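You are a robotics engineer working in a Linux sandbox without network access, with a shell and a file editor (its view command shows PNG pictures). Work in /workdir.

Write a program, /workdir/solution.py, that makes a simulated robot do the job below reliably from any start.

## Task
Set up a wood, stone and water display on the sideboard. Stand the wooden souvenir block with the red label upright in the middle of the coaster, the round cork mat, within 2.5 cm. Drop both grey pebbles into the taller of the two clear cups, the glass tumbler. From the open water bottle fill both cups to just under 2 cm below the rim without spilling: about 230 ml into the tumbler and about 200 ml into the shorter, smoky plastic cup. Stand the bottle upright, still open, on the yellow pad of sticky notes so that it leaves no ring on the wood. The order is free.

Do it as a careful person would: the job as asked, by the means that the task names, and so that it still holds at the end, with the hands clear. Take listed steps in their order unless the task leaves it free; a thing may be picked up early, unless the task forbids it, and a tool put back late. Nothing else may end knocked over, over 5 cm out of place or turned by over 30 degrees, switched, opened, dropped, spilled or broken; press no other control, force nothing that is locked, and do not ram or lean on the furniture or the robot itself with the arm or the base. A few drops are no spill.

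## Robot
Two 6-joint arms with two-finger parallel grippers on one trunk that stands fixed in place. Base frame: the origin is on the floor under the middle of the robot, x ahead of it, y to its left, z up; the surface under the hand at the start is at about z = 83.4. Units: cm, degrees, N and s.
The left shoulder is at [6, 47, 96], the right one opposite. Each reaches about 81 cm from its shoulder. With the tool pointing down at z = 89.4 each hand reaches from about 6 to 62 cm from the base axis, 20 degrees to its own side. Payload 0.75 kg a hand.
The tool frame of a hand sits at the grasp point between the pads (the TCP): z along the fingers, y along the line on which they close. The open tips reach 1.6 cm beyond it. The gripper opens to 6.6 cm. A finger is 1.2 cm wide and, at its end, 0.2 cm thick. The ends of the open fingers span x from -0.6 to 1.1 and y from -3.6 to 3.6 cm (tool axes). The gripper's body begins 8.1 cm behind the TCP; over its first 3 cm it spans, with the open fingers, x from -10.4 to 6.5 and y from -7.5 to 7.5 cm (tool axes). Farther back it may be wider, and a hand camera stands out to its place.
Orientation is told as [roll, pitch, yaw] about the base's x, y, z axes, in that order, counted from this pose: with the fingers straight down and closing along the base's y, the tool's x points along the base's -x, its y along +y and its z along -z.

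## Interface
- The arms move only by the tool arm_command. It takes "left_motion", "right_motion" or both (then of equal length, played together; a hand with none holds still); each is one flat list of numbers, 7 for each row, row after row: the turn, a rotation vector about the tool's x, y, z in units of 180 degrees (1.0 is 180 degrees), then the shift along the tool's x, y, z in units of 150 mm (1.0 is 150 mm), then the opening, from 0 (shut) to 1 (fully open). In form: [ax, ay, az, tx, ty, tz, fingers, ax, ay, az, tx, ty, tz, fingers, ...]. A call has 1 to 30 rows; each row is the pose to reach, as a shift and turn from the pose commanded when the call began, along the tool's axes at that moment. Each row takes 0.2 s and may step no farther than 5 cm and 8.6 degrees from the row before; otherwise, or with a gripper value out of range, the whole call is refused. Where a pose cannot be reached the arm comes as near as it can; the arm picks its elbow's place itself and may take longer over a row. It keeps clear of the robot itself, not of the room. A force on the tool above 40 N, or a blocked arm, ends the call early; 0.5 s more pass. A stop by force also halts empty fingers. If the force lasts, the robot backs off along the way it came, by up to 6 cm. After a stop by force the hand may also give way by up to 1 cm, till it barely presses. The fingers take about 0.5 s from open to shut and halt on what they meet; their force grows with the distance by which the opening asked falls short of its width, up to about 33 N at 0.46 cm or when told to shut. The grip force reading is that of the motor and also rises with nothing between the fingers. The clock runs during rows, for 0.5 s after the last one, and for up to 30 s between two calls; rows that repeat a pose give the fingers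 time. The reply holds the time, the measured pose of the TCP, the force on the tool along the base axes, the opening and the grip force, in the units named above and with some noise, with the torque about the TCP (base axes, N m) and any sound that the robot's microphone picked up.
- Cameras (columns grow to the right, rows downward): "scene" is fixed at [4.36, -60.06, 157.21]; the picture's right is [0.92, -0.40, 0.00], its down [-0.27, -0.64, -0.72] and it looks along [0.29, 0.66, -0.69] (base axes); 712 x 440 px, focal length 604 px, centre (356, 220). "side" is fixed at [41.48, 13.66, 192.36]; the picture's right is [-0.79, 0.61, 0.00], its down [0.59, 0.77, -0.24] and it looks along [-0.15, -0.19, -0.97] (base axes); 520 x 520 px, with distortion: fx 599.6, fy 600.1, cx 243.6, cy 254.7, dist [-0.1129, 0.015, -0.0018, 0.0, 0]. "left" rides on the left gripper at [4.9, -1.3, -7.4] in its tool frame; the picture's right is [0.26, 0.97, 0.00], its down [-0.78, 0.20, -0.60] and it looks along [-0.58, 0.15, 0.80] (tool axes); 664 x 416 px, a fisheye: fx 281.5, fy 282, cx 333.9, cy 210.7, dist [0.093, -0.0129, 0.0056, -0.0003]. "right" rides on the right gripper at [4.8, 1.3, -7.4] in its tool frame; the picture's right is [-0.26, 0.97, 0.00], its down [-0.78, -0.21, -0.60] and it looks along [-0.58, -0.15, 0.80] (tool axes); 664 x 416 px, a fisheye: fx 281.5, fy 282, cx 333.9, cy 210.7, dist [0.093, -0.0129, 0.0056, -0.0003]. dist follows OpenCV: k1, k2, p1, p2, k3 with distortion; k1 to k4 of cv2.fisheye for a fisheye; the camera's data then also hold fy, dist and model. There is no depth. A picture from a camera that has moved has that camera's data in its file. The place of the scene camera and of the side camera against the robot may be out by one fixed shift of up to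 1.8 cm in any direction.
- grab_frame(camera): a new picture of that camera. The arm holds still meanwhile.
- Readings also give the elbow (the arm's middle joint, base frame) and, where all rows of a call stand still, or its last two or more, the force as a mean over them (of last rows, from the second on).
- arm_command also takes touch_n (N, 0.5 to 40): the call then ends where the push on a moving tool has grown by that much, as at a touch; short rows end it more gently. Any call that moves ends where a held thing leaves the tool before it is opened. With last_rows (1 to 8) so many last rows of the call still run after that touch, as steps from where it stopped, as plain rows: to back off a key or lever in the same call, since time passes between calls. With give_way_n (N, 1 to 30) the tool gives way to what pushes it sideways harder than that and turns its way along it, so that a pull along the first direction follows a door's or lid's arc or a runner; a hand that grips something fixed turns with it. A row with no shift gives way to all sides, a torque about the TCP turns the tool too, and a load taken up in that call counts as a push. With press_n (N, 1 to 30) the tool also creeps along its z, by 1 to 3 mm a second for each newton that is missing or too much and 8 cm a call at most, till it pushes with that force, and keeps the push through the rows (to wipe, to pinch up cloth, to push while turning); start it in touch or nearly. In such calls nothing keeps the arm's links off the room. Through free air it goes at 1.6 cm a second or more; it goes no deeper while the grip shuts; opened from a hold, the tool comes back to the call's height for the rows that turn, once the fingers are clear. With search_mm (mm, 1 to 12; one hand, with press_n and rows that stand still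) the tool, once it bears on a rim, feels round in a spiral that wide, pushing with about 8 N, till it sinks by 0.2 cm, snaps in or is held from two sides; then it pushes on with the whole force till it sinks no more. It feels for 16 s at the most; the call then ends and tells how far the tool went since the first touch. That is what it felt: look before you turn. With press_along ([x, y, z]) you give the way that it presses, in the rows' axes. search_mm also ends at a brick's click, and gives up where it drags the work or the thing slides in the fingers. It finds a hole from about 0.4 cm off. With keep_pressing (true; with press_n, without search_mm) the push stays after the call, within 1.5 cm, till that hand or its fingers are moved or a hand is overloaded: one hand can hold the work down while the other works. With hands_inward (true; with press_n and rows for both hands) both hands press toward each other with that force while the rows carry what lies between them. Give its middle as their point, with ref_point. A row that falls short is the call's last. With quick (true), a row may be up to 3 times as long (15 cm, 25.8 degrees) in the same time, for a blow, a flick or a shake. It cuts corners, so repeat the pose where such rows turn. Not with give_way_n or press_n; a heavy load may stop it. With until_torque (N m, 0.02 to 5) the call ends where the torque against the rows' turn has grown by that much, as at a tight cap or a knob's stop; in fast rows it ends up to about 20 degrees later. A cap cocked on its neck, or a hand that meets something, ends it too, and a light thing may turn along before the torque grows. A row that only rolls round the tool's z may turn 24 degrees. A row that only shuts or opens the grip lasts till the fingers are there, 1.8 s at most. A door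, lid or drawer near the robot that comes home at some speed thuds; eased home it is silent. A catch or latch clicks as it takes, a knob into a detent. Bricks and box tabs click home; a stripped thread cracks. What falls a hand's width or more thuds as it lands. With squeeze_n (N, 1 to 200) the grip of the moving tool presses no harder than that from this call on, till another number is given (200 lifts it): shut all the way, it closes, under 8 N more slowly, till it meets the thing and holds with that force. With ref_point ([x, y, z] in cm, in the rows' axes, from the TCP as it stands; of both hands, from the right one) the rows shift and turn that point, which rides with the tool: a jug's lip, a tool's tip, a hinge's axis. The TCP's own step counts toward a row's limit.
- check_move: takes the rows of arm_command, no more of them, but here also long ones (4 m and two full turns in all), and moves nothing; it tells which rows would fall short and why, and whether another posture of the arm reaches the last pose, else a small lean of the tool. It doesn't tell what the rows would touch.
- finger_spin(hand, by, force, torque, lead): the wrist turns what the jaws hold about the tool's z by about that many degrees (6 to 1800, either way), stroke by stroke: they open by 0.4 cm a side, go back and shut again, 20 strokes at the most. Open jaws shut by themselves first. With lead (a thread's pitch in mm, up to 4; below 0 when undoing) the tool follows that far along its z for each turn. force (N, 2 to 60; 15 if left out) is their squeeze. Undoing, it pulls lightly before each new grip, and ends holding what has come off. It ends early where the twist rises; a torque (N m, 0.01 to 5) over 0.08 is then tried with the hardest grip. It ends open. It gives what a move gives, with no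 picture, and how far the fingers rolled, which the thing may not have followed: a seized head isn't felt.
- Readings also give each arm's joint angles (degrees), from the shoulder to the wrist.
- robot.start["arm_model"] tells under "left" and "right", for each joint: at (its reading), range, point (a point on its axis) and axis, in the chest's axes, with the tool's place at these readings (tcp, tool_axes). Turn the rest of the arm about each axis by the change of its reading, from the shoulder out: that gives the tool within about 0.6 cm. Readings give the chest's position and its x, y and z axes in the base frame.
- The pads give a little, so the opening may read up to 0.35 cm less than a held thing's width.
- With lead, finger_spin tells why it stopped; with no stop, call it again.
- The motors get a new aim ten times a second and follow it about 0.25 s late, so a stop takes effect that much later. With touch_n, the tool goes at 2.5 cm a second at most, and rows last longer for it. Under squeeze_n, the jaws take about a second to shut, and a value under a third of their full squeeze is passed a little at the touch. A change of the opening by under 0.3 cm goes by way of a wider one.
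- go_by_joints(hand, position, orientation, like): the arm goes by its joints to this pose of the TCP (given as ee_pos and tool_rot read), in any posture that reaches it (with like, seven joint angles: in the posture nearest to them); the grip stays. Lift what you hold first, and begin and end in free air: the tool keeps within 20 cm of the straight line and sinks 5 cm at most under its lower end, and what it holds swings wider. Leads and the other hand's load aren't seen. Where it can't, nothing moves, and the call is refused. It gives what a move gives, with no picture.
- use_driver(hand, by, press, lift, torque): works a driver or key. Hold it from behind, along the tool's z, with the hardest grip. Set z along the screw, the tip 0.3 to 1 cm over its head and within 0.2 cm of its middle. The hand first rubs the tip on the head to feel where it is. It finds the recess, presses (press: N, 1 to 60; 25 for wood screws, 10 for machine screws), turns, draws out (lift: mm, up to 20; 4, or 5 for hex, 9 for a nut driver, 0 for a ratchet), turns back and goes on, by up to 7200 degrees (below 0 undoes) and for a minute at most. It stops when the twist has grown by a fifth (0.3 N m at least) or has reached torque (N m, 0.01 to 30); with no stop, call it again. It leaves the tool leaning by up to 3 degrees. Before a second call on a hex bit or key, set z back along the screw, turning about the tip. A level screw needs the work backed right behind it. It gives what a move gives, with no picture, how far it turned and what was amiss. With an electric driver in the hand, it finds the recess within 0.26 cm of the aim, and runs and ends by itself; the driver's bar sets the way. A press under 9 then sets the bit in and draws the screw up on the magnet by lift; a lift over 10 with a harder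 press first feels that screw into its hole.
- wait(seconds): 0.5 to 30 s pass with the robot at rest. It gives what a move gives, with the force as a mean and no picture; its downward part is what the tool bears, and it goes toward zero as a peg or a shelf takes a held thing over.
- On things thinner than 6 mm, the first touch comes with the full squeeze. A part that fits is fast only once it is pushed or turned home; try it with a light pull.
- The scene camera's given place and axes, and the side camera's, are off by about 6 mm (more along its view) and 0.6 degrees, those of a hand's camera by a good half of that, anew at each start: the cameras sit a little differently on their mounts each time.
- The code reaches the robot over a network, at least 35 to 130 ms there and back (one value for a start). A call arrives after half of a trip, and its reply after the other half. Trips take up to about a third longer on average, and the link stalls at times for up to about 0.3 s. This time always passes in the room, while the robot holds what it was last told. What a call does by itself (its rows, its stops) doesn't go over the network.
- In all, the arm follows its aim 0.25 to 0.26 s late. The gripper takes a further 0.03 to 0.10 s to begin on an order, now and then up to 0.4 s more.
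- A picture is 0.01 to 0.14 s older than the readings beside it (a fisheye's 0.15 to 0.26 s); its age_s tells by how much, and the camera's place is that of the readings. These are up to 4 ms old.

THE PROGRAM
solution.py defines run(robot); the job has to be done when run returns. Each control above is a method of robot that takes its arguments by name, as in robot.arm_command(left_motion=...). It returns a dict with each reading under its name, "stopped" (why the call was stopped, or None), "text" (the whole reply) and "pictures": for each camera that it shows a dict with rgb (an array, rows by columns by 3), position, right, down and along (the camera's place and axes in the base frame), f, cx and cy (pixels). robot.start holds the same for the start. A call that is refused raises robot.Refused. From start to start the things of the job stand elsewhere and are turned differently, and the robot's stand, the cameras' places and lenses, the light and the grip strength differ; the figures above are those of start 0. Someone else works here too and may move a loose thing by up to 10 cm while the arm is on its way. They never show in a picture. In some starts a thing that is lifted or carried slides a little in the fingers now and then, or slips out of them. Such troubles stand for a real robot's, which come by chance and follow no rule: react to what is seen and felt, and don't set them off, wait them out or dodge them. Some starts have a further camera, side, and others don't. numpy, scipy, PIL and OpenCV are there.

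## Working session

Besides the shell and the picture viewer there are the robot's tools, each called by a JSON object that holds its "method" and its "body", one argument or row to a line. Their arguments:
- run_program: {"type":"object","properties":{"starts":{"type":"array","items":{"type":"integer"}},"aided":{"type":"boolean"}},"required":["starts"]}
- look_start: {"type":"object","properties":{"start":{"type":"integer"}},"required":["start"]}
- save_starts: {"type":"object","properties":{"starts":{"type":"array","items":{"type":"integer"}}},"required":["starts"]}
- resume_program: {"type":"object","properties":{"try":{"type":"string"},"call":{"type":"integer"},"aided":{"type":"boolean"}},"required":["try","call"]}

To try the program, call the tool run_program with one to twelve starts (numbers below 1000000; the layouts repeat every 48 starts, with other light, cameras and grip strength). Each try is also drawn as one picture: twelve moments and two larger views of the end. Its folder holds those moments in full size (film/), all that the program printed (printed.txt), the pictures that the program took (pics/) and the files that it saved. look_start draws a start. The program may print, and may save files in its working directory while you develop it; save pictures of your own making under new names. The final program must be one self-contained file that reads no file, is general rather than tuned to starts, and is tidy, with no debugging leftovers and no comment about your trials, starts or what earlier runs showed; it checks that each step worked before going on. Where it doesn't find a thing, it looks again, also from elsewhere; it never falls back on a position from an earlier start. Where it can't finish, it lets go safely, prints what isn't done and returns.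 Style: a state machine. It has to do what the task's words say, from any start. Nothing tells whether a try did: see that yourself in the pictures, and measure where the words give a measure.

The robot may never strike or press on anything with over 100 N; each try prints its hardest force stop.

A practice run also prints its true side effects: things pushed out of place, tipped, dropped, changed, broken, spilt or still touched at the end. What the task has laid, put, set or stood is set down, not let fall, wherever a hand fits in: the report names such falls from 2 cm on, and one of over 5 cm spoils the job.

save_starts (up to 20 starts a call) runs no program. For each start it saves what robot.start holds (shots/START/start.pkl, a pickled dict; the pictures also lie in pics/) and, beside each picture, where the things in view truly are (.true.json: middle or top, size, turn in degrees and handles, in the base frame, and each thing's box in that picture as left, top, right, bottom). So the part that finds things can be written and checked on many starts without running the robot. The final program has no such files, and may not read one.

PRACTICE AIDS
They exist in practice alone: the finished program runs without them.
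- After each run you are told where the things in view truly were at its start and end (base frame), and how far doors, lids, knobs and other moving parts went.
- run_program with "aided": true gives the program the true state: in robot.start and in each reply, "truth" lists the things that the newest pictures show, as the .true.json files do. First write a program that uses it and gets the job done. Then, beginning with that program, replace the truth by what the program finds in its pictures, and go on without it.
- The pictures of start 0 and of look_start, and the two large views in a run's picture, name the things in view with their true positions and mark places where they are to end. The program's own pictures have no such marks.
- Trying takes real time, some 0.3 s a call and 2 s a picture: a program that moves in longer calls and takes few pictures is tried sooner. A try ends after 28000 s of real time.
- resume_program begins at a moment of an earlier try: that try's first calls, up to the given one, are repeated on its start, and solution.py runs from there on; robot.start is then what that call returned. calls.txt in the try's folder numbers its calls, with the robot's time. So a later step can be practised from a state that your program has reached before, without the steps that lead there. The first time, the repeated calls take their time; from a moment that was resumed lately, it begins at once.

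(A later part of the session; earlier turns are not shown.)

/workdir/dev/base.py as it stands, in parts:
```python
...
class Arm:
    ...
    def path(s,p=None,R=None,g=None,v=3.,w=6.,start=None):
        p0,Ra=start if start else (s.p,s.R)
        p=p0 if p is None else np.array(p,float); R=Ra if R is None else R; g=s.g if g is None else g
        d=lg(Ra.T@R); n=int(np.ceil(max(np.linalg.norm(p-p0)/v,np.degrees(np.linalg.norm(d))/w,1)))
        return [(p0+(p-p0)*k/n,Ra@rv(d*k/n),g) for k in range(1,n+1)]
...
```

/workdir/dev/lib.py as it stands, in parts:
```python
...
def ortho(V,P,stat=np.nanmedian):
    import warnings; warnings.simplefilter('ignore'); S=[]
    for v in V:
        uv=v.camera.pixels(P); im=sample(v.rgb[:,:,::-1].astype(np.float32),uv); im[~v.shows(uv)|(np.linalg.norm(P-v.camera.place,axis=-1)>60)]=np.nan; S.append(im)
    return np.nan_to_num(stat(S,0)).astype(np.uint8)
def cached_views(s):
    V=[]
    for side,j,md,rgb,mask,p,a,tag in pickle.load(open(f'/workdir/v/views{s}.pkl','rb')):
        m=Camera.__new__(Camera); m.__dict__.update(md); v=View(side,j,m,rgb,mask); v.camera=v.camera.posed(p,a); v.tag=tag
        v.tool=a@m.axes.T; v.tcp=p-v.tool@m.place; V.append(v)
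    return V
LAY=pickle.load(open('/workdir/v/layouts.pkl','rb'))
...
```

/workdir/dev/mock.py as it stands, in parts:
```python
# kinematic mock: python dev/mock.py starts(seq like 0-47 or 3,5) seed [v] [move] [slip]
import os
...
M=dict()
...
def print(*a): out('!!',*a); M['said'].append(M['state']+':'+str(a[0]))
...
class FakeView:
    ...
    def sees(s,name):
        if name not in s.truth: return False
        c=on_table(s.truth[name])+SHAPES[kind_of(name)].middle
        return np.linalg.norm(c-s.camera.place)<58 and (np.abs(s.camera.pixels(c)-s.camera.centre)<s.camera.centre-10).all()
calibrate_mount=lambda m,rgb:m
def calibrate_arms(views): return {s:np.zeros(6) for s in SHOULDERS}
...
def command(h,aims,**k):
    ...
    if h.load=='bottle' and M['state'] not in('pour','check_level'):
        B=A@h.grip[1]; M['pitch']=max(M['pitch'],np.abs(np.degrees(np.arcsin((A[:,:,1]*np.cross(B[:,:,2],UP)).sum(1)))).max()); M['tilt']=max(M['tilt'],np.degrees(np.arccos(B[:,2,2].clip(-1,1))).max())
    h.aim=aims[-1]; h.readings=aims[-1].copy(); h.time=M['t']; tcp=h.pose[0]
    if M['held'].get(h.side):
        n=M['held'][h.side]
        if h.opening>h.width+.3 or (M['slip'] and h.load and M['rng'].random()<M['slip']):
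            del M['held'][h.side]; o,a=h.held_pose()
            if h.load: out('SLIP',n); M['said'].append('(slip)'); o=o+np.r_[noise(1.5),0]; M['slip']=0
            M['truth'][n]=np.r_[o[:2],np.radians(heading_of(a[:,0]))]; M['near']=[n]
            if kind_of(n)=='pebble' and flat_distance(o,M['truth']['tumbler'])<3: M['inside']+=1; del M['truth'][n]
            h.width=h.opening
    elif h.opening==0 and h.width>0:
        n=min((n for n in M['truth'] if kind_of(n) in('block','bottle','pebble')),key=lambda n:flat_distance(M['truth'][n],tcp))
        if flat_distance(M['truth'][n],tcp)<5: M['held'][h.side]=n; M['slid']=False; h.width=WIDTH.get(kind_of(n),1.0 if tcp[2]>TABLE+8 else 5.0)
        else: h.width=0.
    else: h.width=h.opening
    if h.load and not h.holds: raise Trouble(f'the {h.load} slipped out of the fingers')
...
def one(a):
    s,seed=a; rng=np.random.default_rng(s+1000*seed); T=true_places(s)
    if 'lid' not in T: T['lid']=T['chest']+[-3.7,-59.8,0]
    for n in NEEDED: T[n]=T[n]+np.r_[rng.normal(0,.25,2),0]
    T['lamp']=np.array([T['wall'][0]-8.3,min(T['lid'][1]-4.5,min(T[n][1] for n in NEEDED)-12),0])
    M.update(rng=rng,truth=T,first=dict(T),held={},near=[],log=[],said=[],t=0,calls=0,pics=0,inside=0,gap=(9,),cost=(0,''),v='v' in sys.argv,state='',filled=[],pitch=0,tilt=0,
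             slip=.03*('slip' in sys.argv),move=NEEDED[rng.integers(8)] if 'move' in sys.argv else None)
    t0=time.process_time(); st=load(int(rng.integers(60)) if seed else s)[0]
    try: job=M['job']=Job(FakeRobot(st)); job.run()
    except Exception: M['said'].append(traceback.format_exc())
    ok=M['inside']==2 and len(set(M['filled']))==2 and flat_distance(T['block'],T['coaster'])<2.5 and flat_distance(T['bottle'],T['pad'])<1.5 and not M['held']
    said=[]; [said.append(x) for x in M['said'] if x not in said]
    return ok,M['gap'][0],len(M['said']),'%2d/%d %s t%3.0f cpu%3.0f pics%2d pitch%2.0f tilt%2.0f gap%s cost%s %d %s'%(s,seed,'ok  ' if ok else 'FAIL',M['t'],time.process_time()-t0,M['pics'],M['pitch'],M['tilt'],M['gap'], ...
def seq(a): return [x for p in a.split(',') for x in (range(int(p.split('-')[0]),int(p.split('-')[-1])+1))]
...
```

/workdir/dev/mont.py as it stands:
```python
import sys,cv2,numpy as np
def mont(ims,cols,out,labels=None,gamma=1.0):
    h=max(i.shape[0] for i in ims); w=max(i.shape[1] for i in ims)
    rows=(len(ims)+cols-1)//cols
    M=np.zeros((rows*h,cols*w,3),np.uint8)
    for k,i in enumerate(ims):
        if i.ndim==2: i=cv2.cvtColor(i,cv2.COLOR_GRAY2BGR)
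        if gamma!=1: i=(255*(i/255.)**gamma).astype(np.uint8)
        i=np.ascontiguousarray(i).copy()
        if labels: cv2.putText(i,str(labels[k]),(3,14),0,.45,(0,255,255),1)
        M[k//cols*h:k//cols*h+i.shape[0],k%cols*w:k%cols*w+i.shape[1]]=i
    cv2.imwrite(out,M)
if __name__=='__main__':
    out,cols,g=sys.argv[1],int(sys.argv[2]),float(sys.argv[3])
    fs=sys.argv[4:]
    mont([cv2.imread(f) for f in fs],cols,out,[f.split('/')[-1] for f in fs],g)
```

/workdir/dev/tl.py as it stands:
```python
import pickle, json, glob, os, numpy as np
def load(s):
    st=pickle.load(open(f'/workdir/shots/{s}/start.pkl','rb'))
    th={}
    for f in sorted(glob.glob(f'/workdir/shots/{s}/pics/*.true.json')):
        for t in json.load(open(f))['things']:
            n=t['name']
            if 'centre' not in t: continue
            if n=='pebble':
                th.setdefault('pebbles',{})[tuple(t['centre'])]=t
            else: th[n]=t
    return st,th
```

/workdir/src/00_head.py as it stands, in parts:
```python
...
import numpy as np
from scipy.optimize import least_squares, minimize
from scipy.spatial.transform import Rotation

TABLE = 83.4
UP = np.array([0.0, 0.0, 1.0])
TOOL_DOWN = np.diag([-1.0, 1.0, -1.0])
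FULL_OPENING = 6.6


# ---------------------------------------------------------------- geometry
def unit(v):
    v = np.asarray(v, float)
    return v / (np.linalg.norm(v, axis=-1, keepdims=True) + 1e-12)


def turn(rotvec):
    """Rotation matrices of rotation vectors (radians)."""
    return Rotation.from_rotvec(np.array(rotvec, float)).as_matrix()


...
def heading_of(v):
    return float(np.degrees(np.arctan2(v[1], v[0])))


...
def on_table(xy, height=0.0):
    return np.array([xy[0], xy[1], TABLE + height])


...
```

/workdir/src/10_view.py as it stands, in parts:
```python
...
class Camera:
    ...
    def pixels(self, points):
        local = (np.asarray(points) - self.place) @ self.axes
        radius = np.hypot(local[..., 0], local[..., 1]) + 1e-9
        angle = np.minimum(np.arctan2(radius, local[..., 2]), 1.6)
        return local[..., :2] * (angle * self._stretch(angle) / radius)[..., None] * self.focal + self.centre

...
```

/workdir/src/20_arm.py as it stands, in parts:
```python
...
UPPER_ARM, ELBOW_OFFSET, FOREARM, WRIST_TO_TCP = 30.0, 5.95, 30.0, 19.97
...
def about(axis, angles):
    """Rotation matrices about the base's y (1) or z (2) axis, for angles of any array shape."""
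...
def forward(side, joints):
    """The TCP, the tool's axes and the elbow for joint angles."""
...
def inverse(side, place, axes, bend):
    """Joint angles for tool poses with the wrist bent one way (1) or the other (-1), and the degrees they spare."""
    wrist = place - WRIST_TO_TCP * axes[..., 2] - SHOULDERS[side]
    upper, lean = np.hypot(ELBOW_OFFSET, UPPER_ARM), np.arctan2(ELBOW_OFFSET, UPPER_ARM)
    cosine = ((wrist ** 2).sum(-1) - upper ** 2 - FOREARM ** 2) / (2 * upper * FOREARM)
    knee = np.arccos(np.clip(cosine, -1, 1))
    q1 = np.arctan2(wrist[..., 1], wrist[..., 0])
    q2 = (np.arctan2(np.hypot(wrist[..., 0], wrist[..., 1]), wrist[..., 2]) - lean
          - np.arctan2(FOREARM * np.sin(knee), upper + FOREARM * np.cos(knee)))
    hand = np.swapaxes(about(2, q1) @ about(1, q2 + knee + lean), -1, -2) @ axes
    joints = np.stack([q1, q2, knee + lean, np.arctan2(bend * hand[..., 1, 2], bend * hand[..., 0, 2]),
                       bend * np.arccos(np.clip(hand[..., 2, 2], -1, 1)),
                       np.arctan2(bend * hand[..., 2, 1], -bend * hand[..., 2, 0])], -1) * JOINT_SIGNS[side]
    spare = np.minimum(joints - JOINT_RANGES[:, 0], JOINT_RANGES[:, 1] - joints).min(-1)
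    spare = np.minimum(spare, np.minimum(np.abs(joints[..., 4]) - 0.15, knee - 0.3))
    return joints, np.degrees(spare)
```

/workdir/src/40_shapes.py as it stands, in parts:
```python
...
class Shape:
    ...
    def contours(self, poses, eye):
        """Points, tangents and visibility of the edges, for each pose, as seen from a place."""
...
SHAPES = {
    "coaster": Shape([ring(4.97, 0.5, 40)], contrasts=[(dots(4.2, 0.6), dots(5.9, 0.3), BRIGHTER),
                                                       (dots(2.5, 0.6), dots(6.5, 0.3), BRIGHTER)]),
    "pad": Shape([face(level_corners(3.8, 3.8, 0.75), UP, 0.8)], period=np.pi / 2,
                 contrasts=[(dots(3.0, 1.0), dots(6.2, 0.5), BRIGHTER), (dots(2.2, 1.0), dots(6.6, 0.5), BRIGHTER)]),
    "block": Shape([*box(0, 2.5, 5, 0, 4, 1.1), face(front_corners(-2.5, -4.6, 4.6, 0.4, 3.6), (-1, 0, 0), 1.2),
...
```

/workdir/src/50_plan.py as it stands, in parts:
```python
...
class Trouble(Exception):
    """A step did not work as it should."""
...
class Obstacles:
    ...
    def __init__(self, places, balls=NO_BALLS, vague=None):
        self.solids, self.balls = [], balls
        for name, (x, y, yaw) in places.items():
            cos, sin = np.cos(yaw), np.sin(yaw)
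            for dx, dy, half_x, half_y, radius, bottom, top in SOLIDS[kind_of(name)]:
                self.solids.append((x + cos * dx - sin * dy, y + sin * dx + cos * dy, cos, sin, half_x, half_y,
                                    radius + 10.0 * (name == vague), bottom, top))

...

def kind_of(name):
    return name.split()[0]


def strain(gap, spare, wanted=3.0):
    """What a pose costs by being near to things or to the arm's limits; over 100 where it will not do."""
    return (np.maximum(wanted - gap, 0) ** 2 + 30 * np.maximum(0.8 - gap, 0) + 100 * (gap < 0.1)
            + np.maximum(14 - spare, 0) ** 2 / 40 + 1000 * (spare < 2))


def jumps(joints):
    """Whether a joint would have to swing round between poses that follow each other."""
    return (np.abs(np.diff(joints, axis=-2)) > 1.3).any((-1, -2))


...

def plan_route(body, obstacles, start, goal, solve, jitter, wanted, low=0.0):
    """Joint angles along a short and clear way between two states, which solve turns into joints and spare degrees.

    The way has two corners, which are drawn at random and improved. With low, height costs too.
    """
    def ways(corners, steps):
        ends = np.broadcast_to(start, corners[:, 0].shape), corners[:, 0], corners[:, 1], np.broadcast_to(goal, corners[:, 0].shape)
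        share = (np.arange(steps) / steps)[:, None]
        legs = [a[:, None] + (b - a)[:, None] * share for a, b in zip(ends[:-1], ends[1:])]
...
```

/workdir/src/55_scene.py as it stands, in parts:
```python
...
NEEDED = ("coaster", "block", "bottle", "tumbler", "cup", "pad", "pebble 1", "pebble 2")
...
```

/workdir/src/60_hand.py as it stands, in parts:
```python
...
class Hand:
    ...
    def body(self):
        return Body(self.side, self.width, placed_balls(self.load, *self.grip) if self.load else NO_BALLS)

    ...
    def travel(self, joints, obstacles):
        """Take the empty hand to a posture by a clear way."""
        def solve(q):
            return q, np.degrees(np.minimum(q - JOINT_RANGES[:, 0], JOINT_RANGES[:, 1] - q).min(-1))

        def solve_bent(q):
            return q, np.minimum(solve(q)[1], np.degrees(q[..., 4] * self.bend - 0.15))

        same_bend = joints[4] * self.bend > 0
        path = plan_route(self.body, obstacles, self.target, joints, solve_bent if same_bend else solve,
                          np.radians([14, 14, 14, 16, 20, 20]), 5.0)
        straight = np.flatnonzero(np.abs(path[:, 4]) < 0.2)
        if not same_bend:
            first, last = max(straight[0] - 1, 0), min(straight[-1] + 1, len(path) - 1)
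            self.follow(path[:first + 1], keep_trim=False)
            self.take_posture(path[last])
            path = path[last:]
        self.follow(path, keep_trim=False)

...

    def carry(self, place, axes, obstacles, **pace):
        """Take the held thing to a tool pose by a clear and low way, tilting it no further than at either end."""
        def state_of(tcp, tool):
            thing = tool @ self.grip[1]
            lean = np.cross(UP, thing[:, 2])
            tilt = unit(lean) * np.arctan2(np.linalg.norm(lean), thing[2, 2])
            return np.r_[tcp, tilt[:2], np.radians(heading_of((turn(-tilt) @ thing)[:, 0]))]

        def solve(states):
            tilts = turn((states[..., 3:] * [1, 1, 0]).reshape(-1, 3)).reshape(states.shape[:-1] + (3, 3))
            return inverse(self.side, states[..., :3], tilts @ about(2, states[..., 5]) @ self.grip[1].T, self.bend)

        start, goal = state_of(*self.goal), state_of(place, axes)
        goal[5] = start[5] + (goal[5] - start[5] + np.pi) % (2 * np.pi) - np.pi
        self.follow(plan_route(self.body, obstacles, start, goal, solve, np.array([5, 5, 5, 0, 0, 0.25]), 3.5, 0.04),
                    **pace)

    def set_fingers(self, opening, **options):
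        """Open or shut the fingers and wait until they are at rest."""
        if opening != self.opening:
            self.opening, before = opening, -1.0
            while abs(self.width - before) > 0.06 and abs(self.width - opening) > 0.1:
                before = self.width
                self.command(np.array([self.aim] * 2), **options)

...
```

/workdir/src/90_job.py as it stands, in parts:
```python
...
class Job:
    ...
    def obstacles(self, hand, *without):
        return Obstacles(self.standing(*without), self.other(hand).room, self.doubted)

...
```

```bash
cd /workdir; python - <<'E'
s=open('dev/mock.py').read()
s=s.replace("""        c=on_table(s.truth[name])+SHAPES[kind_of(name)].middle
        return np.linalg.norm(c-s.camera.place)<58 and (np.abs(s.camera.pixels(c)-s.camera.centre)<s.camera.centre-10).all()""",
"""        c=on_table(s.truth[name])+SHAPES[kind_of(name)].middle*np.array([[.3],[1]])
        return ((np.linalg.norm(c-s.camera.place,axis=1)<58)&(np.abs(s.camera.pixels(c)-s.camera.centre)<s.camera.centre-10).all(1)).any()""")
s=s.replace("M['near']=[n]\n","M['near']=M['near']+[n]\n")
open('dev/mock.py','w').write(s)
E
time python dev/mock.py 0-47 0 2>&1 | cut -c1-260
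```

```text
 0/0 ok   t303 cpu  7 pics36 pitch 9 tilt45 gap(-2.1, 'lamp', 'survey', 'right') cost(13, 'grasp the pebble') 0 
 1/0 FAIL t465 cpu 19 pics74 pitch 0 tilt 0 gap(-2.0, 'lamp', 'survey', 'right') cost(5, 'grasp the block') 18 pick_bottle:the bottle is not where it was. | finish:Not done: fill the tumbler. | finish:Not done: fill the plastic cup. | finish:Not done: stand th
 2/0 FAIL t483 cpu 18 pics74 pitch 0 tilt 0 gap(0.7, 'chest', 'survey', 'left') cost(5, 'grasp the block') 18 pick_bottle:the bottle is not where it was. | finish:Not done: fill the tumbler. | finish:Not done: fill the plastic cup. | finish:Not done: stand the
 3/0 FAIL t300 cpu 15 pics45 pitch11 tilt45 gap(-0.5, 'cup', 'pick_pebble', 'right') cost(14, 'grasp the pebble') 7 pick_bottle:the bottle is not where it was. | aim_bottle:no clear way for the right arm. | finish:Not done: fill the plastic cup.
 4/0 FAIL t579 cpu 20 pics74 pitch 0 tilt 0 gap(0.6, 'chest', 'survey', 'left') cost(5, 'grasp the block') 18 pick_bottle:the bottle is not where it was. | finish:Not done: fill the tumbler. | finish:Not done: fill the plastic cup. | finish:Not done: stand the
 5/0 FAIL t474 cpu 17 pics74 pitch 0 tilt 0 gap(0.4, 'tumbler', 'pick_pebble', 'right') cost(7, 'grasp the pebble') 18 pick_bottle:the bottle is not where it was. | finish:Not done: fill the tumbler. | finish:Not done: fill the plastic cup. | finish:Not done: 
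 6/0 FAIL t482 cpu 17 pics74 pitch 0 tilt 0 gap(-1.8, 'lamp', 'survey', 'right') cost(5, 'grasp the block') 18 pick_bottle:the bottle is not where it was. | finish:Not done: fill the tumbler. | finish:Not done: fill the plastic cup. | finish:Not done: stand th
 7/0 FAIL t572 cpu 20 pics74 pitch 0 tilt 0 gap(1.7, 'tumbler', 'pick_pebble', 'right') cost(6, 'grasp the block') 18 pick_bottle:the bottle is not where it was. | finish:Not done: fill the tumbler. | finish:Not done: fill the plastic cup. | finish:Not done: s
 8/0 FAIL t464 cpu 17 pics74 pitch 0 tilt 0 gap(0.7, 'chest', 'survey', 'left') cost(5, 'grasp the block') 18 pick_bottle:the bottle is not where it was. | finish:Not done: fill the tumbler. | finish:Not done: fill the plastic cup. | finish:Not done: stand the
 9/0 FAIL t571 cpu 19 pics74 pitch 0 tilt 0 gap(1.8, 'chest', 'survey', 'left') cost(5, 'grasp the block') 18 pick_bottle:the bottle is not where it was. | finish:Not done: fill the tumbler. | finish:Not done: fill the plastic cup. | finish:Not done: stand the
10/0 ok   t367 cpu  9 pics44 pitch16 tilt45 gap(-0.1, 'lamp', 'survey', 'right') cost(8, 'grasp the pebble') 2 pick_bottle:the bottle is not where it was.
11/0 FAIL t479 cpu 16 pics74 pitch 0 tilt 0 gap(-2.1, 'lamp', 'survey', 'right') cost(5, 'watch the coaster') 18 pick_bottle:the bottle is not where it was. | finish:Not done: fill the tumbler. | finish:Not done: fill the plastic cup. | finish:Not done: stand 
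12/0 FAIL t553 cpu 17 pics74 pitch 0 tilt 0 gap(0.7, 'chest', 'survey', 'left') cost(6, 'grasp the block') 18 pick_bottle:the bottle is not where it was. | finish:Not done: fill the tumbler. | finish:Not done: fill the plastic cup. | finish:Not done: stand the
13/0 FAIL t491 cpu 17 pics74 pitch 0 tilt 0 gap(0.6, 'chest', 'survey', 'left') cost(7, 'grasp the block') 18 pick_bottle:the bottle is not where it was. | finish:Not done: fill the tumbler. | finish:Not done: fill the plastic cup. | finish:Not done: stand the
14/0 FAIL t570 cpu 19 pics74 pitch 0 tilt 0 gap(1.5, 'chest', 'survey', 'left') cost(5, 'grasp the block') 18 pick_bottle:the bottle is not where it was. | finish:Not done: fill the tumbler. | finish:Not done: fill the plastic cup. | finish:Not done: stand the
15/0 FAIL t465 cpu 17 pics74 pitch 0 tilt 0 gap(0.2, 'lamp', 'survey', 'right') cost(5, 'grasp the block') 18 pick_bottle:the bottle is not where it was. | finish:Not done: fill the tumbler. | finish:Not done: fill the plastic cup. | finish:Not done: stand the
16/0 FAIL t486 cpu 17 pics74 pitch 0 tilt 0 gap(-2.1, 'lamp', 'survey', 'right') cost(4, 'grasp the pebble') 18 pick_bottle:the bottle is not where it was. | finish:Not done: fill the tumbler. | finish:Not done: fill the plastic cup. | finish:Not done: stand t
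17/0 FAIL t299 cpu  7 pics34 pitch26 tilt45 gap(0.7, 'chest', 'survey', 'left') cost(2000, 'set the block down') 6 place_block:the right arm cannot reach there. | place_block:no room to set the block down. | finish:Not done: stand the block on the coaster.
18/0 FAIL t465 cpu 18 pics74 pitch 0 tilt 0 gap(-1.5, 'lamp', 'survey', 'right') cost(5, 'grasp the block') 18 pick_bottle:the bottle is not where it was. | finish:Not done: fill the tumbler. | finish:Not done: fill the plastic cup. | finish:Not done: stand th
19/0 FAIL t580 cpu 19 pics74 pitch 0 tilt 0 gap(0.7, 'chest', 'survey', 'left') cost(5, 'grasp the block') 18 pick_bottle:the bottle is not where it was. | finish:Not done: fill the tumbler. | finish:Not done: fill the plastic cup. | finish:Not done: stand the
20/0 FAIL t581 cpu 18 pics74 pitch 0 tilt 0 gap(0.6, 'pad', 'pick_pebble', 'right') cost(18, 'grasp the block') 18 pick_bottle:the bottle is not where it was. | finish:Not done: fill the tumbler. | finish:Not done: fill the plastic cup. | finish:Not done: stan
21/0 FAIL t560 cpu 18 pics74 pitch 0 tilt 0 gap(-1.9, 'lamp', 'survey', 'right') cost(4, 'watch the coaster') 18 pick_bottle:the bottle is not where it was. | finish:Not done: fill the tumbler. | finish:Not done: fill the plastic cup. | finish:Not done: stand 
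22/0 FAIL t588 cpu 19 pics74 pitch 0 tilt 0 gap(0.4, 'chest', 'survey', 'left') cost(5, 'grasp the block') 18 pick_bottle:the bottle is not where it was. | finish:Not done: fill the tumbler. | finish:Not done: fill the plastic cup. | finish:Not done: stand the
23/0 ok   t342 cpu  8 pics40 pitch39 tilt45 gap(-1.9, 'lamp', 'survey', 'right') cost(4, 'watch the coaster') 1 pick_bottle:the bottle is not where it was.
24/0 FAIL t451 cpu 16 pics74 pitch 0 tilt 0 gap(2.0, 'tumbler', 'pick_pebble', 'right') cost(6, 'grasp the block') 18 pick_bottle:the bottle is not where it was. | finish:Not done: fill the tumbler. | finish:Not done: fill the plastic cup. | finish:Not done: s
25/0 FAIL t459 cpu 17 pics74 pitch 0 tilt 0 gap(2.2, 'chest', 'survey', 'left') cost(5, 'grasp the block') 18 pick_bottle:the bottle is not where it was. | finish:Not done: fill the tumbler. | finish:Not done: fill the plastic cup. | finish:Not done: stand the
26/0 FAIL t579 cpu 19 pics74 pitch 0 tilt 0 gap(0.4, 'chest', 'survey', 'left') cost(5, 'grasp the block') 18 pick_bottle:the bottle is not where it was. | finish:Not done: fill the tumbler. | finish:Not done: fill the plastic cup. | finish:Not done: stand the
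27/0 FAIL t570 cpu 18 pics74 pitch 0 tilt 0 gap(0.7, 'chest', 'survey', 'left') cost(7, 'grasp the block') 18 pick_bottle:the bottle is not where it was. | finish:Not done: fill the tumbler. | finish:Not done: fill the plastic cup. | finish:Not done: stand the
28/0 FAIL t490 cpu 17 pics74 pitch 0 tilt 0 gap(1.3, 'coaster', 'place_block', 'left') cost(4, 'grasp the block') 18 pick_bottle:the bottle is not where it was. | finish:Not done: fill the tumbler. | finish:Not done: fill the plastic cup. | finish:Not done: st
29/0 ok   t304 cpu  7 pics36 pitch26 tilt45 gap(0.3, 'chest', 'place_block', 'left') cost(5, 'pour into the cup') 0 
30/0 FAIL t279 cpu 13 pics41 pitch11 tilt45 gap(0.6, 'chest', 'survey', 'left') cost(5, 'grasp the block') 6 aim_bottle:no clear way for the right arm. | finish:Not done: fill the plastic cup.
31/0 FAIL t448 cpu 19 pics74 pitch 0 tilt 0 gap(-1.7, 'lamp', 'survey', 'right') cost(5, 'grasp the block') 18 pick_bottle:the bottle is not where it was. | finish:Not done: fill the tumbler. | finish:Not done: fill the plastic cup. | finish:Not done: stand th
32/0 FAIL t472 cpu 18 pics74 pitch 0 tilt 0 gap(0.7, 'chest', 'survey', 'left') cost(4, 'watch the coaster') 18 pick_bottle:the bottle is not where it was. | finish:Not done: fill the tumbler. | finish:Not done: fill the plastic cup. | finish:Not done: stand t
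33/0 FAIL t585 cpu 20 pics74 pitch 0 tilt 0 gap(0.7, 'chest', 'survey', 'left') cost(3, 'watch the coaster') 18 pick_bottle:the bottle is not where it was. | finish:Not done: fill the tumbler. | finish:Not done: fill the plastic cup. | finish:Not done: stand t
34/0 FAIL t460 cpu 19 pics74 pitch 0 tilt 0 gap(0.4, 'lamp', 'survey', 'right') cost(5, 'grasp the block') 18 pick_bottle:the bottle is not where it was. | finish:Not done: fill the tumbler. | finish:Not done: fill the plastic cup. | finish:Not done: stand the
35/0 FAIL t375 cpu 28 pics53 pitch10 tilt45 gap(1.6, 'chest', 'survey', 'left') cost(4, 'watch the pad') 26 pick_bottle:the bottle is not where it was. | aim_bottle:no clear way for the right arm. | place_bottle:no clear way for the right arm. | put_back:no cl
36/0 FAIL t505 cpu 19 pics71 pitch 0 tilt 0 gap(0.6, 'chest', 'survey', 'left') cost(118, 'grasp the pebble') 24 pick_bottle:the bottle is not where it was. | pick_pebble:no room to grasp the pebble. | finish:Not done: stand the bottle on the pad. | finish:Not
37/0 FAIL t576 cpu 19 pics74 pitch 0 tilt 0 gap(-3.6, 'lamp', 'survey', 'right') cost(4, 'watch the coaster') 18 pick_bottle:the bottle is not where it was. | finish:Not done: fill the tumbler. | finish:Not done: fill the plastic cup. | finish:Not done: stand 
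38/0 FAIL t475 cpu 16 pics74 pitch 0 tilt 0 gap(-1.7, 'lamp', 'survey', 'right') cost(8, 'grasp the pebble') 18 pick_bottle:the bottle is not where it was. | finish:Not done: fill the tumbler. | finish:Not done: fill the plastic cup. | finish:Not done: stand t
39/0 FAIL t568 cpu 19 pics74 pitch 0 tilt 0 gap(0.3, 'lamp', 'survey', 'right') cost(5, 'grasp the block') 18 pick_bottle:the bottle is not where it was. | finish:Not done: fill the tumbler. | finish:Not done: fill the plastic cup. | finish:Not done: stand the
40/0 FAIL t468 cpu 17 pics74 pitch 0 tilt 0 gap(2.3, 'chest', 'survey', 'left') cost(6, 'grasp the block') 18 pick_bottle:the bottle is not where it was. | finish:Not done: fill the tumbler. | finish:Not done: fill the plastic cup. | finish:Not done: stand the
41/0 FAIL t447 cpu 17 pics74 pitch 0 tilt 0 gap(0.3, 'lamp', 'survey', 'right') cost(5, 'grasp the block') 18 pick_bottle:the bottle is not where it was. | finish:Not done: fill the tumbler. | finish:Not done: fill the plastic cup. | finish:Not done: stand the
42/0 ok   t299 cpu  7 pics36 pitch10 tilt45 gap(0.4, 'chest', 'survey', 'left') cost(6, 'grasp the block') 0 
43/0 FAIL t352 cpu 11 pics49 pitch 9 tilt45 gap(-1.6, 'lamp', 'survey', 'right') cost(4, 'watch the pad') 6 pick_bottle:the bottle is not where it was. | finish:Not done: fill the tumbler.
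44/0 FAIL t576 cpu 20 pics74 pitch 0 tilt 0 gap(0.6, 'chest', 'place_block', 'right') cost(5, 'grasp the block') 18 pick_bottle:the bottle is not where it was. | finish:Not done: fill the tumbler. | finish:Not done: fill the plastic cup. | finish:Not done: sta
45/0 FAIL t593 cpu 20 pics74 pitch 0 tilt 0 gap(0.7, 'chest', 'survey', 'left') cost(8, 'grasp the block') 18 pick_bottle:the bottle is not where it was. | finish:Not done: fill the tumbler. | finish:Not done: fill the plastic cup. | finish:Not done: stand the
46/0 ok   t336 cpu  8 pics40 pitch12 tilt45 gap(0.6, 'chest', 'survey', 'left') cost(5, 'grasp the block') 1 pick_bottle:the bottle is not where it was.
47/0 FAIL t485 cpu 17 pics74 pitch 0 tilt 0 gap(2.5, 'pad', 'pick_pebble', 'right') cost(5, 'grasp the block') 18 pick_bottle:the bottle is not where it was. | finish:Not done: fill the tumbler. | finish:Not done: fill the plastic cup. | finish:Not done: stand
failed 42 of 48
real	6m43.961s
user	12m54.704s
sys	0m13.744s
```

```bash
cd /workdir; python - <<'E'
s=open('dev/mock.py').read()
a=s.index("        c=on_table(s.truth[name])"); b=s.index("calibrate_mount=")
s=s[:a]+"""        c=SHAPES[kind_of(name)].contours(s.truth[name][None],s.camera.place)[0][0]
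        return ((np.linalg.norm(c-s.camera.place,axis=1)<62)&(np.abs(s.camera.pixels(c)-s.camera.centre)<s.camera.centre-4).all(1)).mean()>.3
"""+s[b:]
open('dev/mock.py','w').write(s)
import json,glob,collections
L=collections.defaultdict(dict)
for f in glob.glob('shots/*/pics/*.true.json'):
    s=int(f.split('/')[1])%48
    for t in json.load(open(f))['things']:
        if 'light' in t['name']: L[t['name']][s]=(t.get('centre',t.get('top')),t.get('size'))
for k,v in L.items(): print(k,len(v),sorted(((round(c[1]),round(c[0]),s) for s,(c,z) in v.items()),reverse='right' in k)[:14],list(v.values())[0])
E
```

```text
right light bar button 27 [(-49, 52, 39), (-49, 52, 34), (-49, 52, 17), (-49, 52, 10), (-49, 52, 2), (-54, 57, 28), (-54, 52, 40), (-54, 52, 36), (-54, 52, 35), (-54, 52, 33), (-54, 52, 30), (-54, 52, 27), (-54, 52, 25), (-54, 52, 19)] ([57.2, -59.3, 95.6], None)
```

```bash
cd /workdir; python - <<'E'
s=open('dev/mock.py').read()
s=s.replace("min(T['lid'][1]-4.5,min(T[n][1] for n in NEEDED)-12)","min(-48.5,T['lid'][1]-4.5,min(T[n][1] for n in NEEDED)-12)")
s=s.replace("""' | '.join(said).replace('Trouble: ','')[:400])""","""' | '.join(x for x in said if 'Not done' not in x).replace('Trouble: ','').replace('the ','')[:300])""")
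open('dev/mock.py','w').write(s)
E
time python dev/mock.py 0-47 0 q 2>&1 | cut -c1-230
```

```text
 3/0 ok   t304 cpu  8 pics36 pitch 8 tilt45 gap(-0.5, 'cup', 'pick_pebble', 'right') cost(14, 'grasp the pebble') 0 
 9/0 ok   t316 cpu  9 pics38 pitch28 tilt45 gap(1.4, 'tumbler', 'pour', 'right') cost(5, 'pour into the cup') 1 aim_bottle:no clear way for right arm.
12/0 FAIL t303 cpu 11 pics32 pitch10 tilt45 gap(0.7, 'chest', 'survey', 'left') cost(8, 'watch the pad') 6 place_bottle:no clear way for right arm.
13/0 ok   t315 cpu 12 pics42 pitch21 tilt45 gap(0.6, 'chest', 'survey', 'left') cost(7, 'grasp the block') 3 aim_bottle:no clear way for right arm.
15/0 FAIL t310 cpu 11 pics32 pitch11 tilt45 gap(0.7, 'chest', 'survey', 'left') cost(5, 'grasp the block') 6 place_bottle:no clear way for right arm.
17/0 FAIL t299 cpu  8 pics34 pitch26 tilt45 gap(0.7, 'chest', 'survey', 'left') cost(2000, 'set the block down') 6 place_block:right arm cannot reach there. | place_block:no room to set block down.
19/0 FAIL t282 cpu 23 pics39 pitch16 tilt45 gap(0.7, 'chest', 'survey', 'left') cost(5, 'grasp the block') 13 aim_bottle:no clear way for right arm. | place_bottle:no clear way for right arm.
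20/0 FAIL t289 cpu 15 pics41 pitch17 tilt45 gap(0.6, 'pad', 'pick_pebble', 'right') cost(18, 'grasp the block') 6 aim_bottle:no clear way for right arm.
22/0 FAIL t282 cpu 15 pics41 pitch16 tilt45 gap(0.4, 'chest', 'survey', 'left') cost(5, 'grasp the block') 6 aim_bottle:no clear way for right arm.
30/0 FAIL t279 cpu 15 pics41 pitch11 tilt45 gap(0.6, 'chest', 'survey', 'left') cost(5, 'grasp the block') 6 aim_bottle:no clear way for right arm.
39/0 FAIL t287 cpu 14 pics41 pitch18 tilt45 gap(1.3, 'chest', 'survey', 'left') cost(5, 'watch the pad') 6 aim_bottle:no clear way for right arm.
46/0 FAIL t237 cpu 24 pics37 pitch15 tilt45 gap(0.6, 'chest', 'survey', 'left') cost(5, 'grasp the block') 22 aim_bottle:no clear way for right arm. | place_bottle:no clear way for right arm. | put_back:no clear way for right arm.
failed 9 of 48
real	3m47.045s
user	7m11.047s
sys	0m7.604s
```

```bash
cd /workdir; for s in 12 19 20 46; do python dev/mock.py $s 0 v | grep -E "grasp the bottle|pour into|stand the bottle on the pad c|no clear" | awk '/no clear/{print; exit} {print}' | cut -c1-120; echo; done; python dev/mock.py 17 0 v | head -8 | cut -c1-120
```

```text
      choice grasp the bottle cost 0.0 0.09 q [ 25.  -6. 157.  28. -43. -14.]
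      choice pour into the tumbler cost 1.4 [-15.   78.    1.2] q [ 14.  -7. 144. -89. -58.  94.]
      choice pour into the cup cost 4.4 [-30.  90.   4.] q [ 27.  18. 109. -73. -47.  97.]
      choice stand the bottle on the pad cost 0.0 -0.96 q [ 32.  27. 101. 104. -77. -55.]
!! Trouble: no clear way for the right arm.

      choice grasp the bottle cost 0.0 -0.7 q [ 51.  11. 133. 103. -75. -38.]
      choice pour into the tumbler cost 1.3 [ 0.  78.   1.2] q [ 28.  -6. 144. -87. -58.  92.]
!! Trouble: no clear way for the right arm.

      choice grasp the bottle cost 0.0 -0.61 q [ 44.  30. 107.  89. -75. -44.]
      choice pour into the tumbler cost 1.3 [15.  78.   1.2] q [ 24.  16. 120. -93. -72.  94.]
      choice pour into the cup cost 1.0 [ 97.5 -78.    1.2] q [ 34.  36.  85.  63. -27. -96.]
!! Trouble: no clear way for the right arm.

      choice grasp the bottle cost 0.0 -0.61 q [ 55.   9. 136. 102. -74. -37.]
      choice pour into the tumbler cost 1.3 [ 0.  78.   1.2] q [ 40.  -4. 141. -83. -49.  98.]
      choice pour into the cup cost 1.6 [ 90.  -78.    2.5] q [  51.   25.   97.   94.  -54. -114.]
!! Trouble: no clear way for the right arm.

    0 == survey None
   30 == pick_block block
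      choice grasp the block cost 6.7 23 q [ 34.   7. 105.  49.  51. -82.]
   41 == place_block block
      choice set the block down cost 2.7 -0.52 q [68. 53. 38. -8. 45. 11.]
      choice watch the coaster cost 0.6 [-52.5  52.   22. ] q [ 27. -23. 146.  37.  26. -56.]
!! Trouble: the right arm cannot reach there.
   51 == recover blockException ignored on flushing sys.stdout:
BrokenPipeError: [Errno 32] Broken pipe
```

```bash
cd /workdir; cp -r src v/src_run012; python - <<'E'
exec(open('dev/lib.py').read())
ims=[]
for s in (100,101,102,103):
    V=cached_views(s); w=LAY[s%48]['chest'][0]+8.3
    P=np.stack(np.meshgrid(w-np.arange(-2,40,.2),np.arange(30,-60,-.2),indexing='ij'),-1); P=np.dstack([P,np.full(P.shape[:2],TABLE)])
    im=ortho(V,P); im=(255*(im/255.)**.7).astype(np.uint8)
    for d in (0,30,33,36): im[int((d+2)/.2),::6]=(0,255,0)
    ims.append(im)
if os.path.exists('v/a.png'): os.remove('v/a.png')
mont(ims,2,'v/a.png',['100','101','102','103'])
print(min((min(p[0][0] for p in l['pebbles'])-l['chest'][0]-8.3) for l in LAY.values()))
E
```

```text
-32.10000000000001
```

View /workdir/v/a.png

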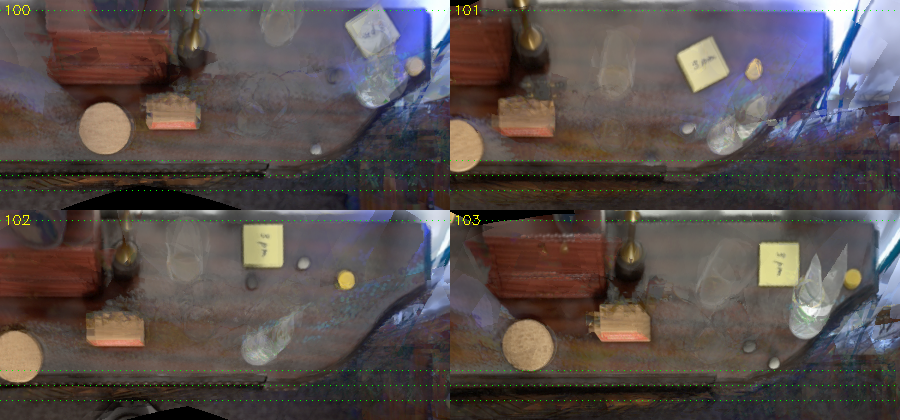

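```bash
cd /workdir; python - <<'E'
import re
def sub(f,a,b,n=1):
    s=open(f).read(); assert s.count(a)>=1,(f,a); open(f,'w').write(s.replace(a,b) if n==0 else s.replace(a,b,n))
def cut(f,a,b,new):
    s=open(f).read(); i=s.index(a); j=s.index(b,i) if b else len(s); open(f,'w').write(s[:i]+new+s[j:])
sub('src/00_head.py',"from scipy.optimize import least_squares, minimize\n","from scipy.optimize import least_squares\nfrom scipy.sparse.csgraph import dijkstra\n")
sub('src/00_head.py',"TABLE = 83.4\n","TABLE, TABLE_DEPTH = 83.4, 33.0\n")
sub('src/00_head.py',"FULL_OPENING = 6.6\n","FULL_OPENING = 6.6\nCHANCE = np.random.default_rng(0)\n")
sub('src/20_arm.py',"""    spare = np.minimum(spare, np.minimum(np.abs(joints[..., 4]) - 0.15, knee - 0.3))
    return joints, np.degrees(spare)""","""    spare_reach = upper + FOREARM - 0.5 - np.linalg.norm(wrist, axis=-1)
    return joints, np.minimum(np.degrees(np.minimum(spare, np.abs(joints[..., 4]) - 0.15)), 4.0 * spare_reach)""")
sub('src/50_plan.py',"""        self.solids, self.balls = [], balls
""","""        self.solids, self.balls = [], balls
        self.front = places["wall"][0] - TABLE_DEPTH if "wall" in places else 0.0
""")
sub('src/50_plan.py',"""

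def kind_of(name):""","""
    def exposure(self, points):
        \"\"\"How bad it would be to lose a thing at these points: worse high up and past the sideboard's front edge.\"\"\"
        return 0.05 * np.maximum(points[..., 2] - TABLE - 12, 0) + 0.3 * np.clip(self.front + 4 - points[..., 0], 0, 8)


def kind_of(name):""")
sub('src/50_plan.py',"np.maximum(14 - spare, 0) ** 2 / 40","np.maximum(14 - spare, 0) ** 2 / 25")
cut('src/50_plan.py',"def plan_route",None,'''class Route:
    """Finds a short and clear way between two states, which solve turns into joint angles and spare degrees."""

    def __init__(self, body, obstacles, ends, solve, jitter, laden):
        self.body, self.obstacles, self.ends, self.solve = body, obstacles, np.array(ends), solve
        self.jitter, self.laden, self.wanted_gap = jitter, laden, 3.5 if laden else 5.0
        joints, spare = solve(self.ends)
        self.least_gap, self.least_spare = min(*obstacles.gap(body, joints), 0.8) - 0.25, min(*spare, 1.0) - 1

    def judge(self, corners, steps):
        """Cost, joint angles and gaps of ways through rows of corners. A way that will not do costs infinitely."""
        share = (np.arange(steps) / steps)[:, None]
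        legs = corners[:, :-1, None] + np.diff(corners, axis=1)[:, :, None] * share
        joints, spare = self.solve(np.concatenate([legs.reshape(len(legs), -1, legs.shape[-1]), corners[:, -1:]], 1))
        tcp, gap = forward(self.body.side, joints)[0], self.obstacles.gap(self.body, joints)
        length = np.linalg.norm(np.diff(tcp, axis=1), axis=2) + 8 * np.linalg.norm(np.diff(joints, axis=1), axis=2)
        toll = 0.3 * np.minimum(strain(gap, spare, self.wanted_gap), 200) + self.laden * self.obstacles.exposure(tcp)
        fine = (gap.min(1) >= self.least_gap) & (spare.min(1) >= self.least_spare) & ~jumps(joints)
        return np.where(fine, (length * (1 + (toll[:, 1:] + toll[:, :-1]) / 2)).sum(1), np.inf), joints, gap

    def rough(self, scale):
        """The corners of the cheapest way through a net of random states, if there is one."""
        start, goal = self.ends
        draws = start + (goal - start) * (CHANCE.uniform(size=(600, 1)) + CHANCE.normal(0, 0.12, (600, len(start))))
        draws += CHANCE.normal(size=draws.shape) * self.jitter * scale
        joints, spare = self.solve(draws)
        nodes = np.vstack([self.ends, draws[(spare > 4) & (self.obstacles.gap(self.body, joints) > 1.5)][:44]])
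        pairs = np.array(list(itertools.combinations(range(len(nodes)), 2)))
        costs = np.zeros((len(nodes), len(nodes)))
        costs[tuple(pairs.T)] = self.judge(nodes[pairs], 12)[0] + 3
        previous, way = dijkstra(costs, directed=False, indices=1, return_predecessors=True)[1], [0]
        while way[-1] > 1 or len(way) == 1:
            way.append(previous[way[-1]])
        return nodes[way] if way[-1] == 1 else None

    def polished(self, corners):
        while len(corners) < 4:
            corners = np.insert(corners, 1, corners[:2].mean(0), axis=0)
        for scale in (0.6, 0.4, 0.25, 0.15):
            draws = CHANCE.normal(size=(90, *corners.shape)) + CHANCE.normal(size=(90, 1, corners.shape[1]))
            draws[0] = draws[:, 0] = draws[:, -1] = 0
            ways = corners + 0.7 * scale * draws * self.jitter
            corners = ways[np.argmin(self.judge(ways, 12)[0])]
        return corners

    def path(self):
        cost, joints, gap = self.judge(self.ends[None], 90)
        if cost[0] < np.inf and gap.min() >= self.wanted_gap and not self.laden:
            return joints[0]
        for scale in (1.0, 1.8, 1.4, 2.6, 2.0):
            corners = self.rough(scale)
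            if corners is not None:
                cost, joints, _ = self.judge(self.polished(corners)[None], 30)
                if cost[0] < np.inf:
                    return joints[0]
        raise Trouble(f"no clear way for the {self.body.side} arm")
''')
sub('src/60_hand.py',"""        path = plan_route(self.body, obstacles, self.target, joints, solve_bent if same_bend else solve,
                          np.radians([14, 14, 14, 16, 20, 20]), 5.0)
""","""        path = Route(self.body, obstacles, (self.target, joints), solve_bent if same_bend else solve,
                     np.radians([14, 14, 14, 16, 20, 20]), laden=False).path()
""")
cut('src/60_hand.py',"    def carry(","    def set_fingers",'''    def route_to(self, joints, obstacles):
        """A clear and low way for the held thing to a posture, which tilts it no further than it is at either end."""
        def state_of(q):
            tcp, tool, _ = forward(self.side, q)
            thing = tool @ self.grip[1]
            lean = np.cross(UP, thing[:, 2])
            tilt = unit(lean) * np.arctan2(np.linalg.norm(lean), thing[2, 2])
            yaw = np.radians(heading_of((turn(-tilt) @ thing)[:, 0]))
            return np.r_[tcp, (tilt @ about(2, yaw))[:2], yaw]

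        def solve(states):
            tilts = turn((states[..., 3:] * [1, 1, 0]).reshape(-1, 3)).reshape(states.shape[:-1] + (3, 3))
            return inverse(self.side, states[..., :3], about(2, states[..., 5]) @ tilts @ self.grip[1].T, self.bend)

        start = end = state_of(self.target)
        for between in np.linspace(self.target, joints, 12):
            last, end = end, state_of(between)
            end[5] = last[5] + (end[5] - last[5] + np.pi) % (2 * np.pi) - np.pi
        return Route(self.body, obstacles, (start, end), solve, np.array([5, 5, 5, 0, 0, 0.25]), laden=True).path()

''')
E
grep -n "carry\|minimize" src/*.py
```

```text
src/90_job.py:120:        hand.carry(choice.places[0] + HOVER * UP, choice.axes[0], self.obstacles(hand), step=2.0, swing=5.0)
src/90_job.py:218:        hand.carry(place + HOVER * UP, tool, self.obstacles(hand), step=2.0, swing=5.0)
src/90_job.py:364:        hand.carry(choice.places[0], choice.axes[0], self.obstacles(hand), step=1.5, swing=3.5)
```

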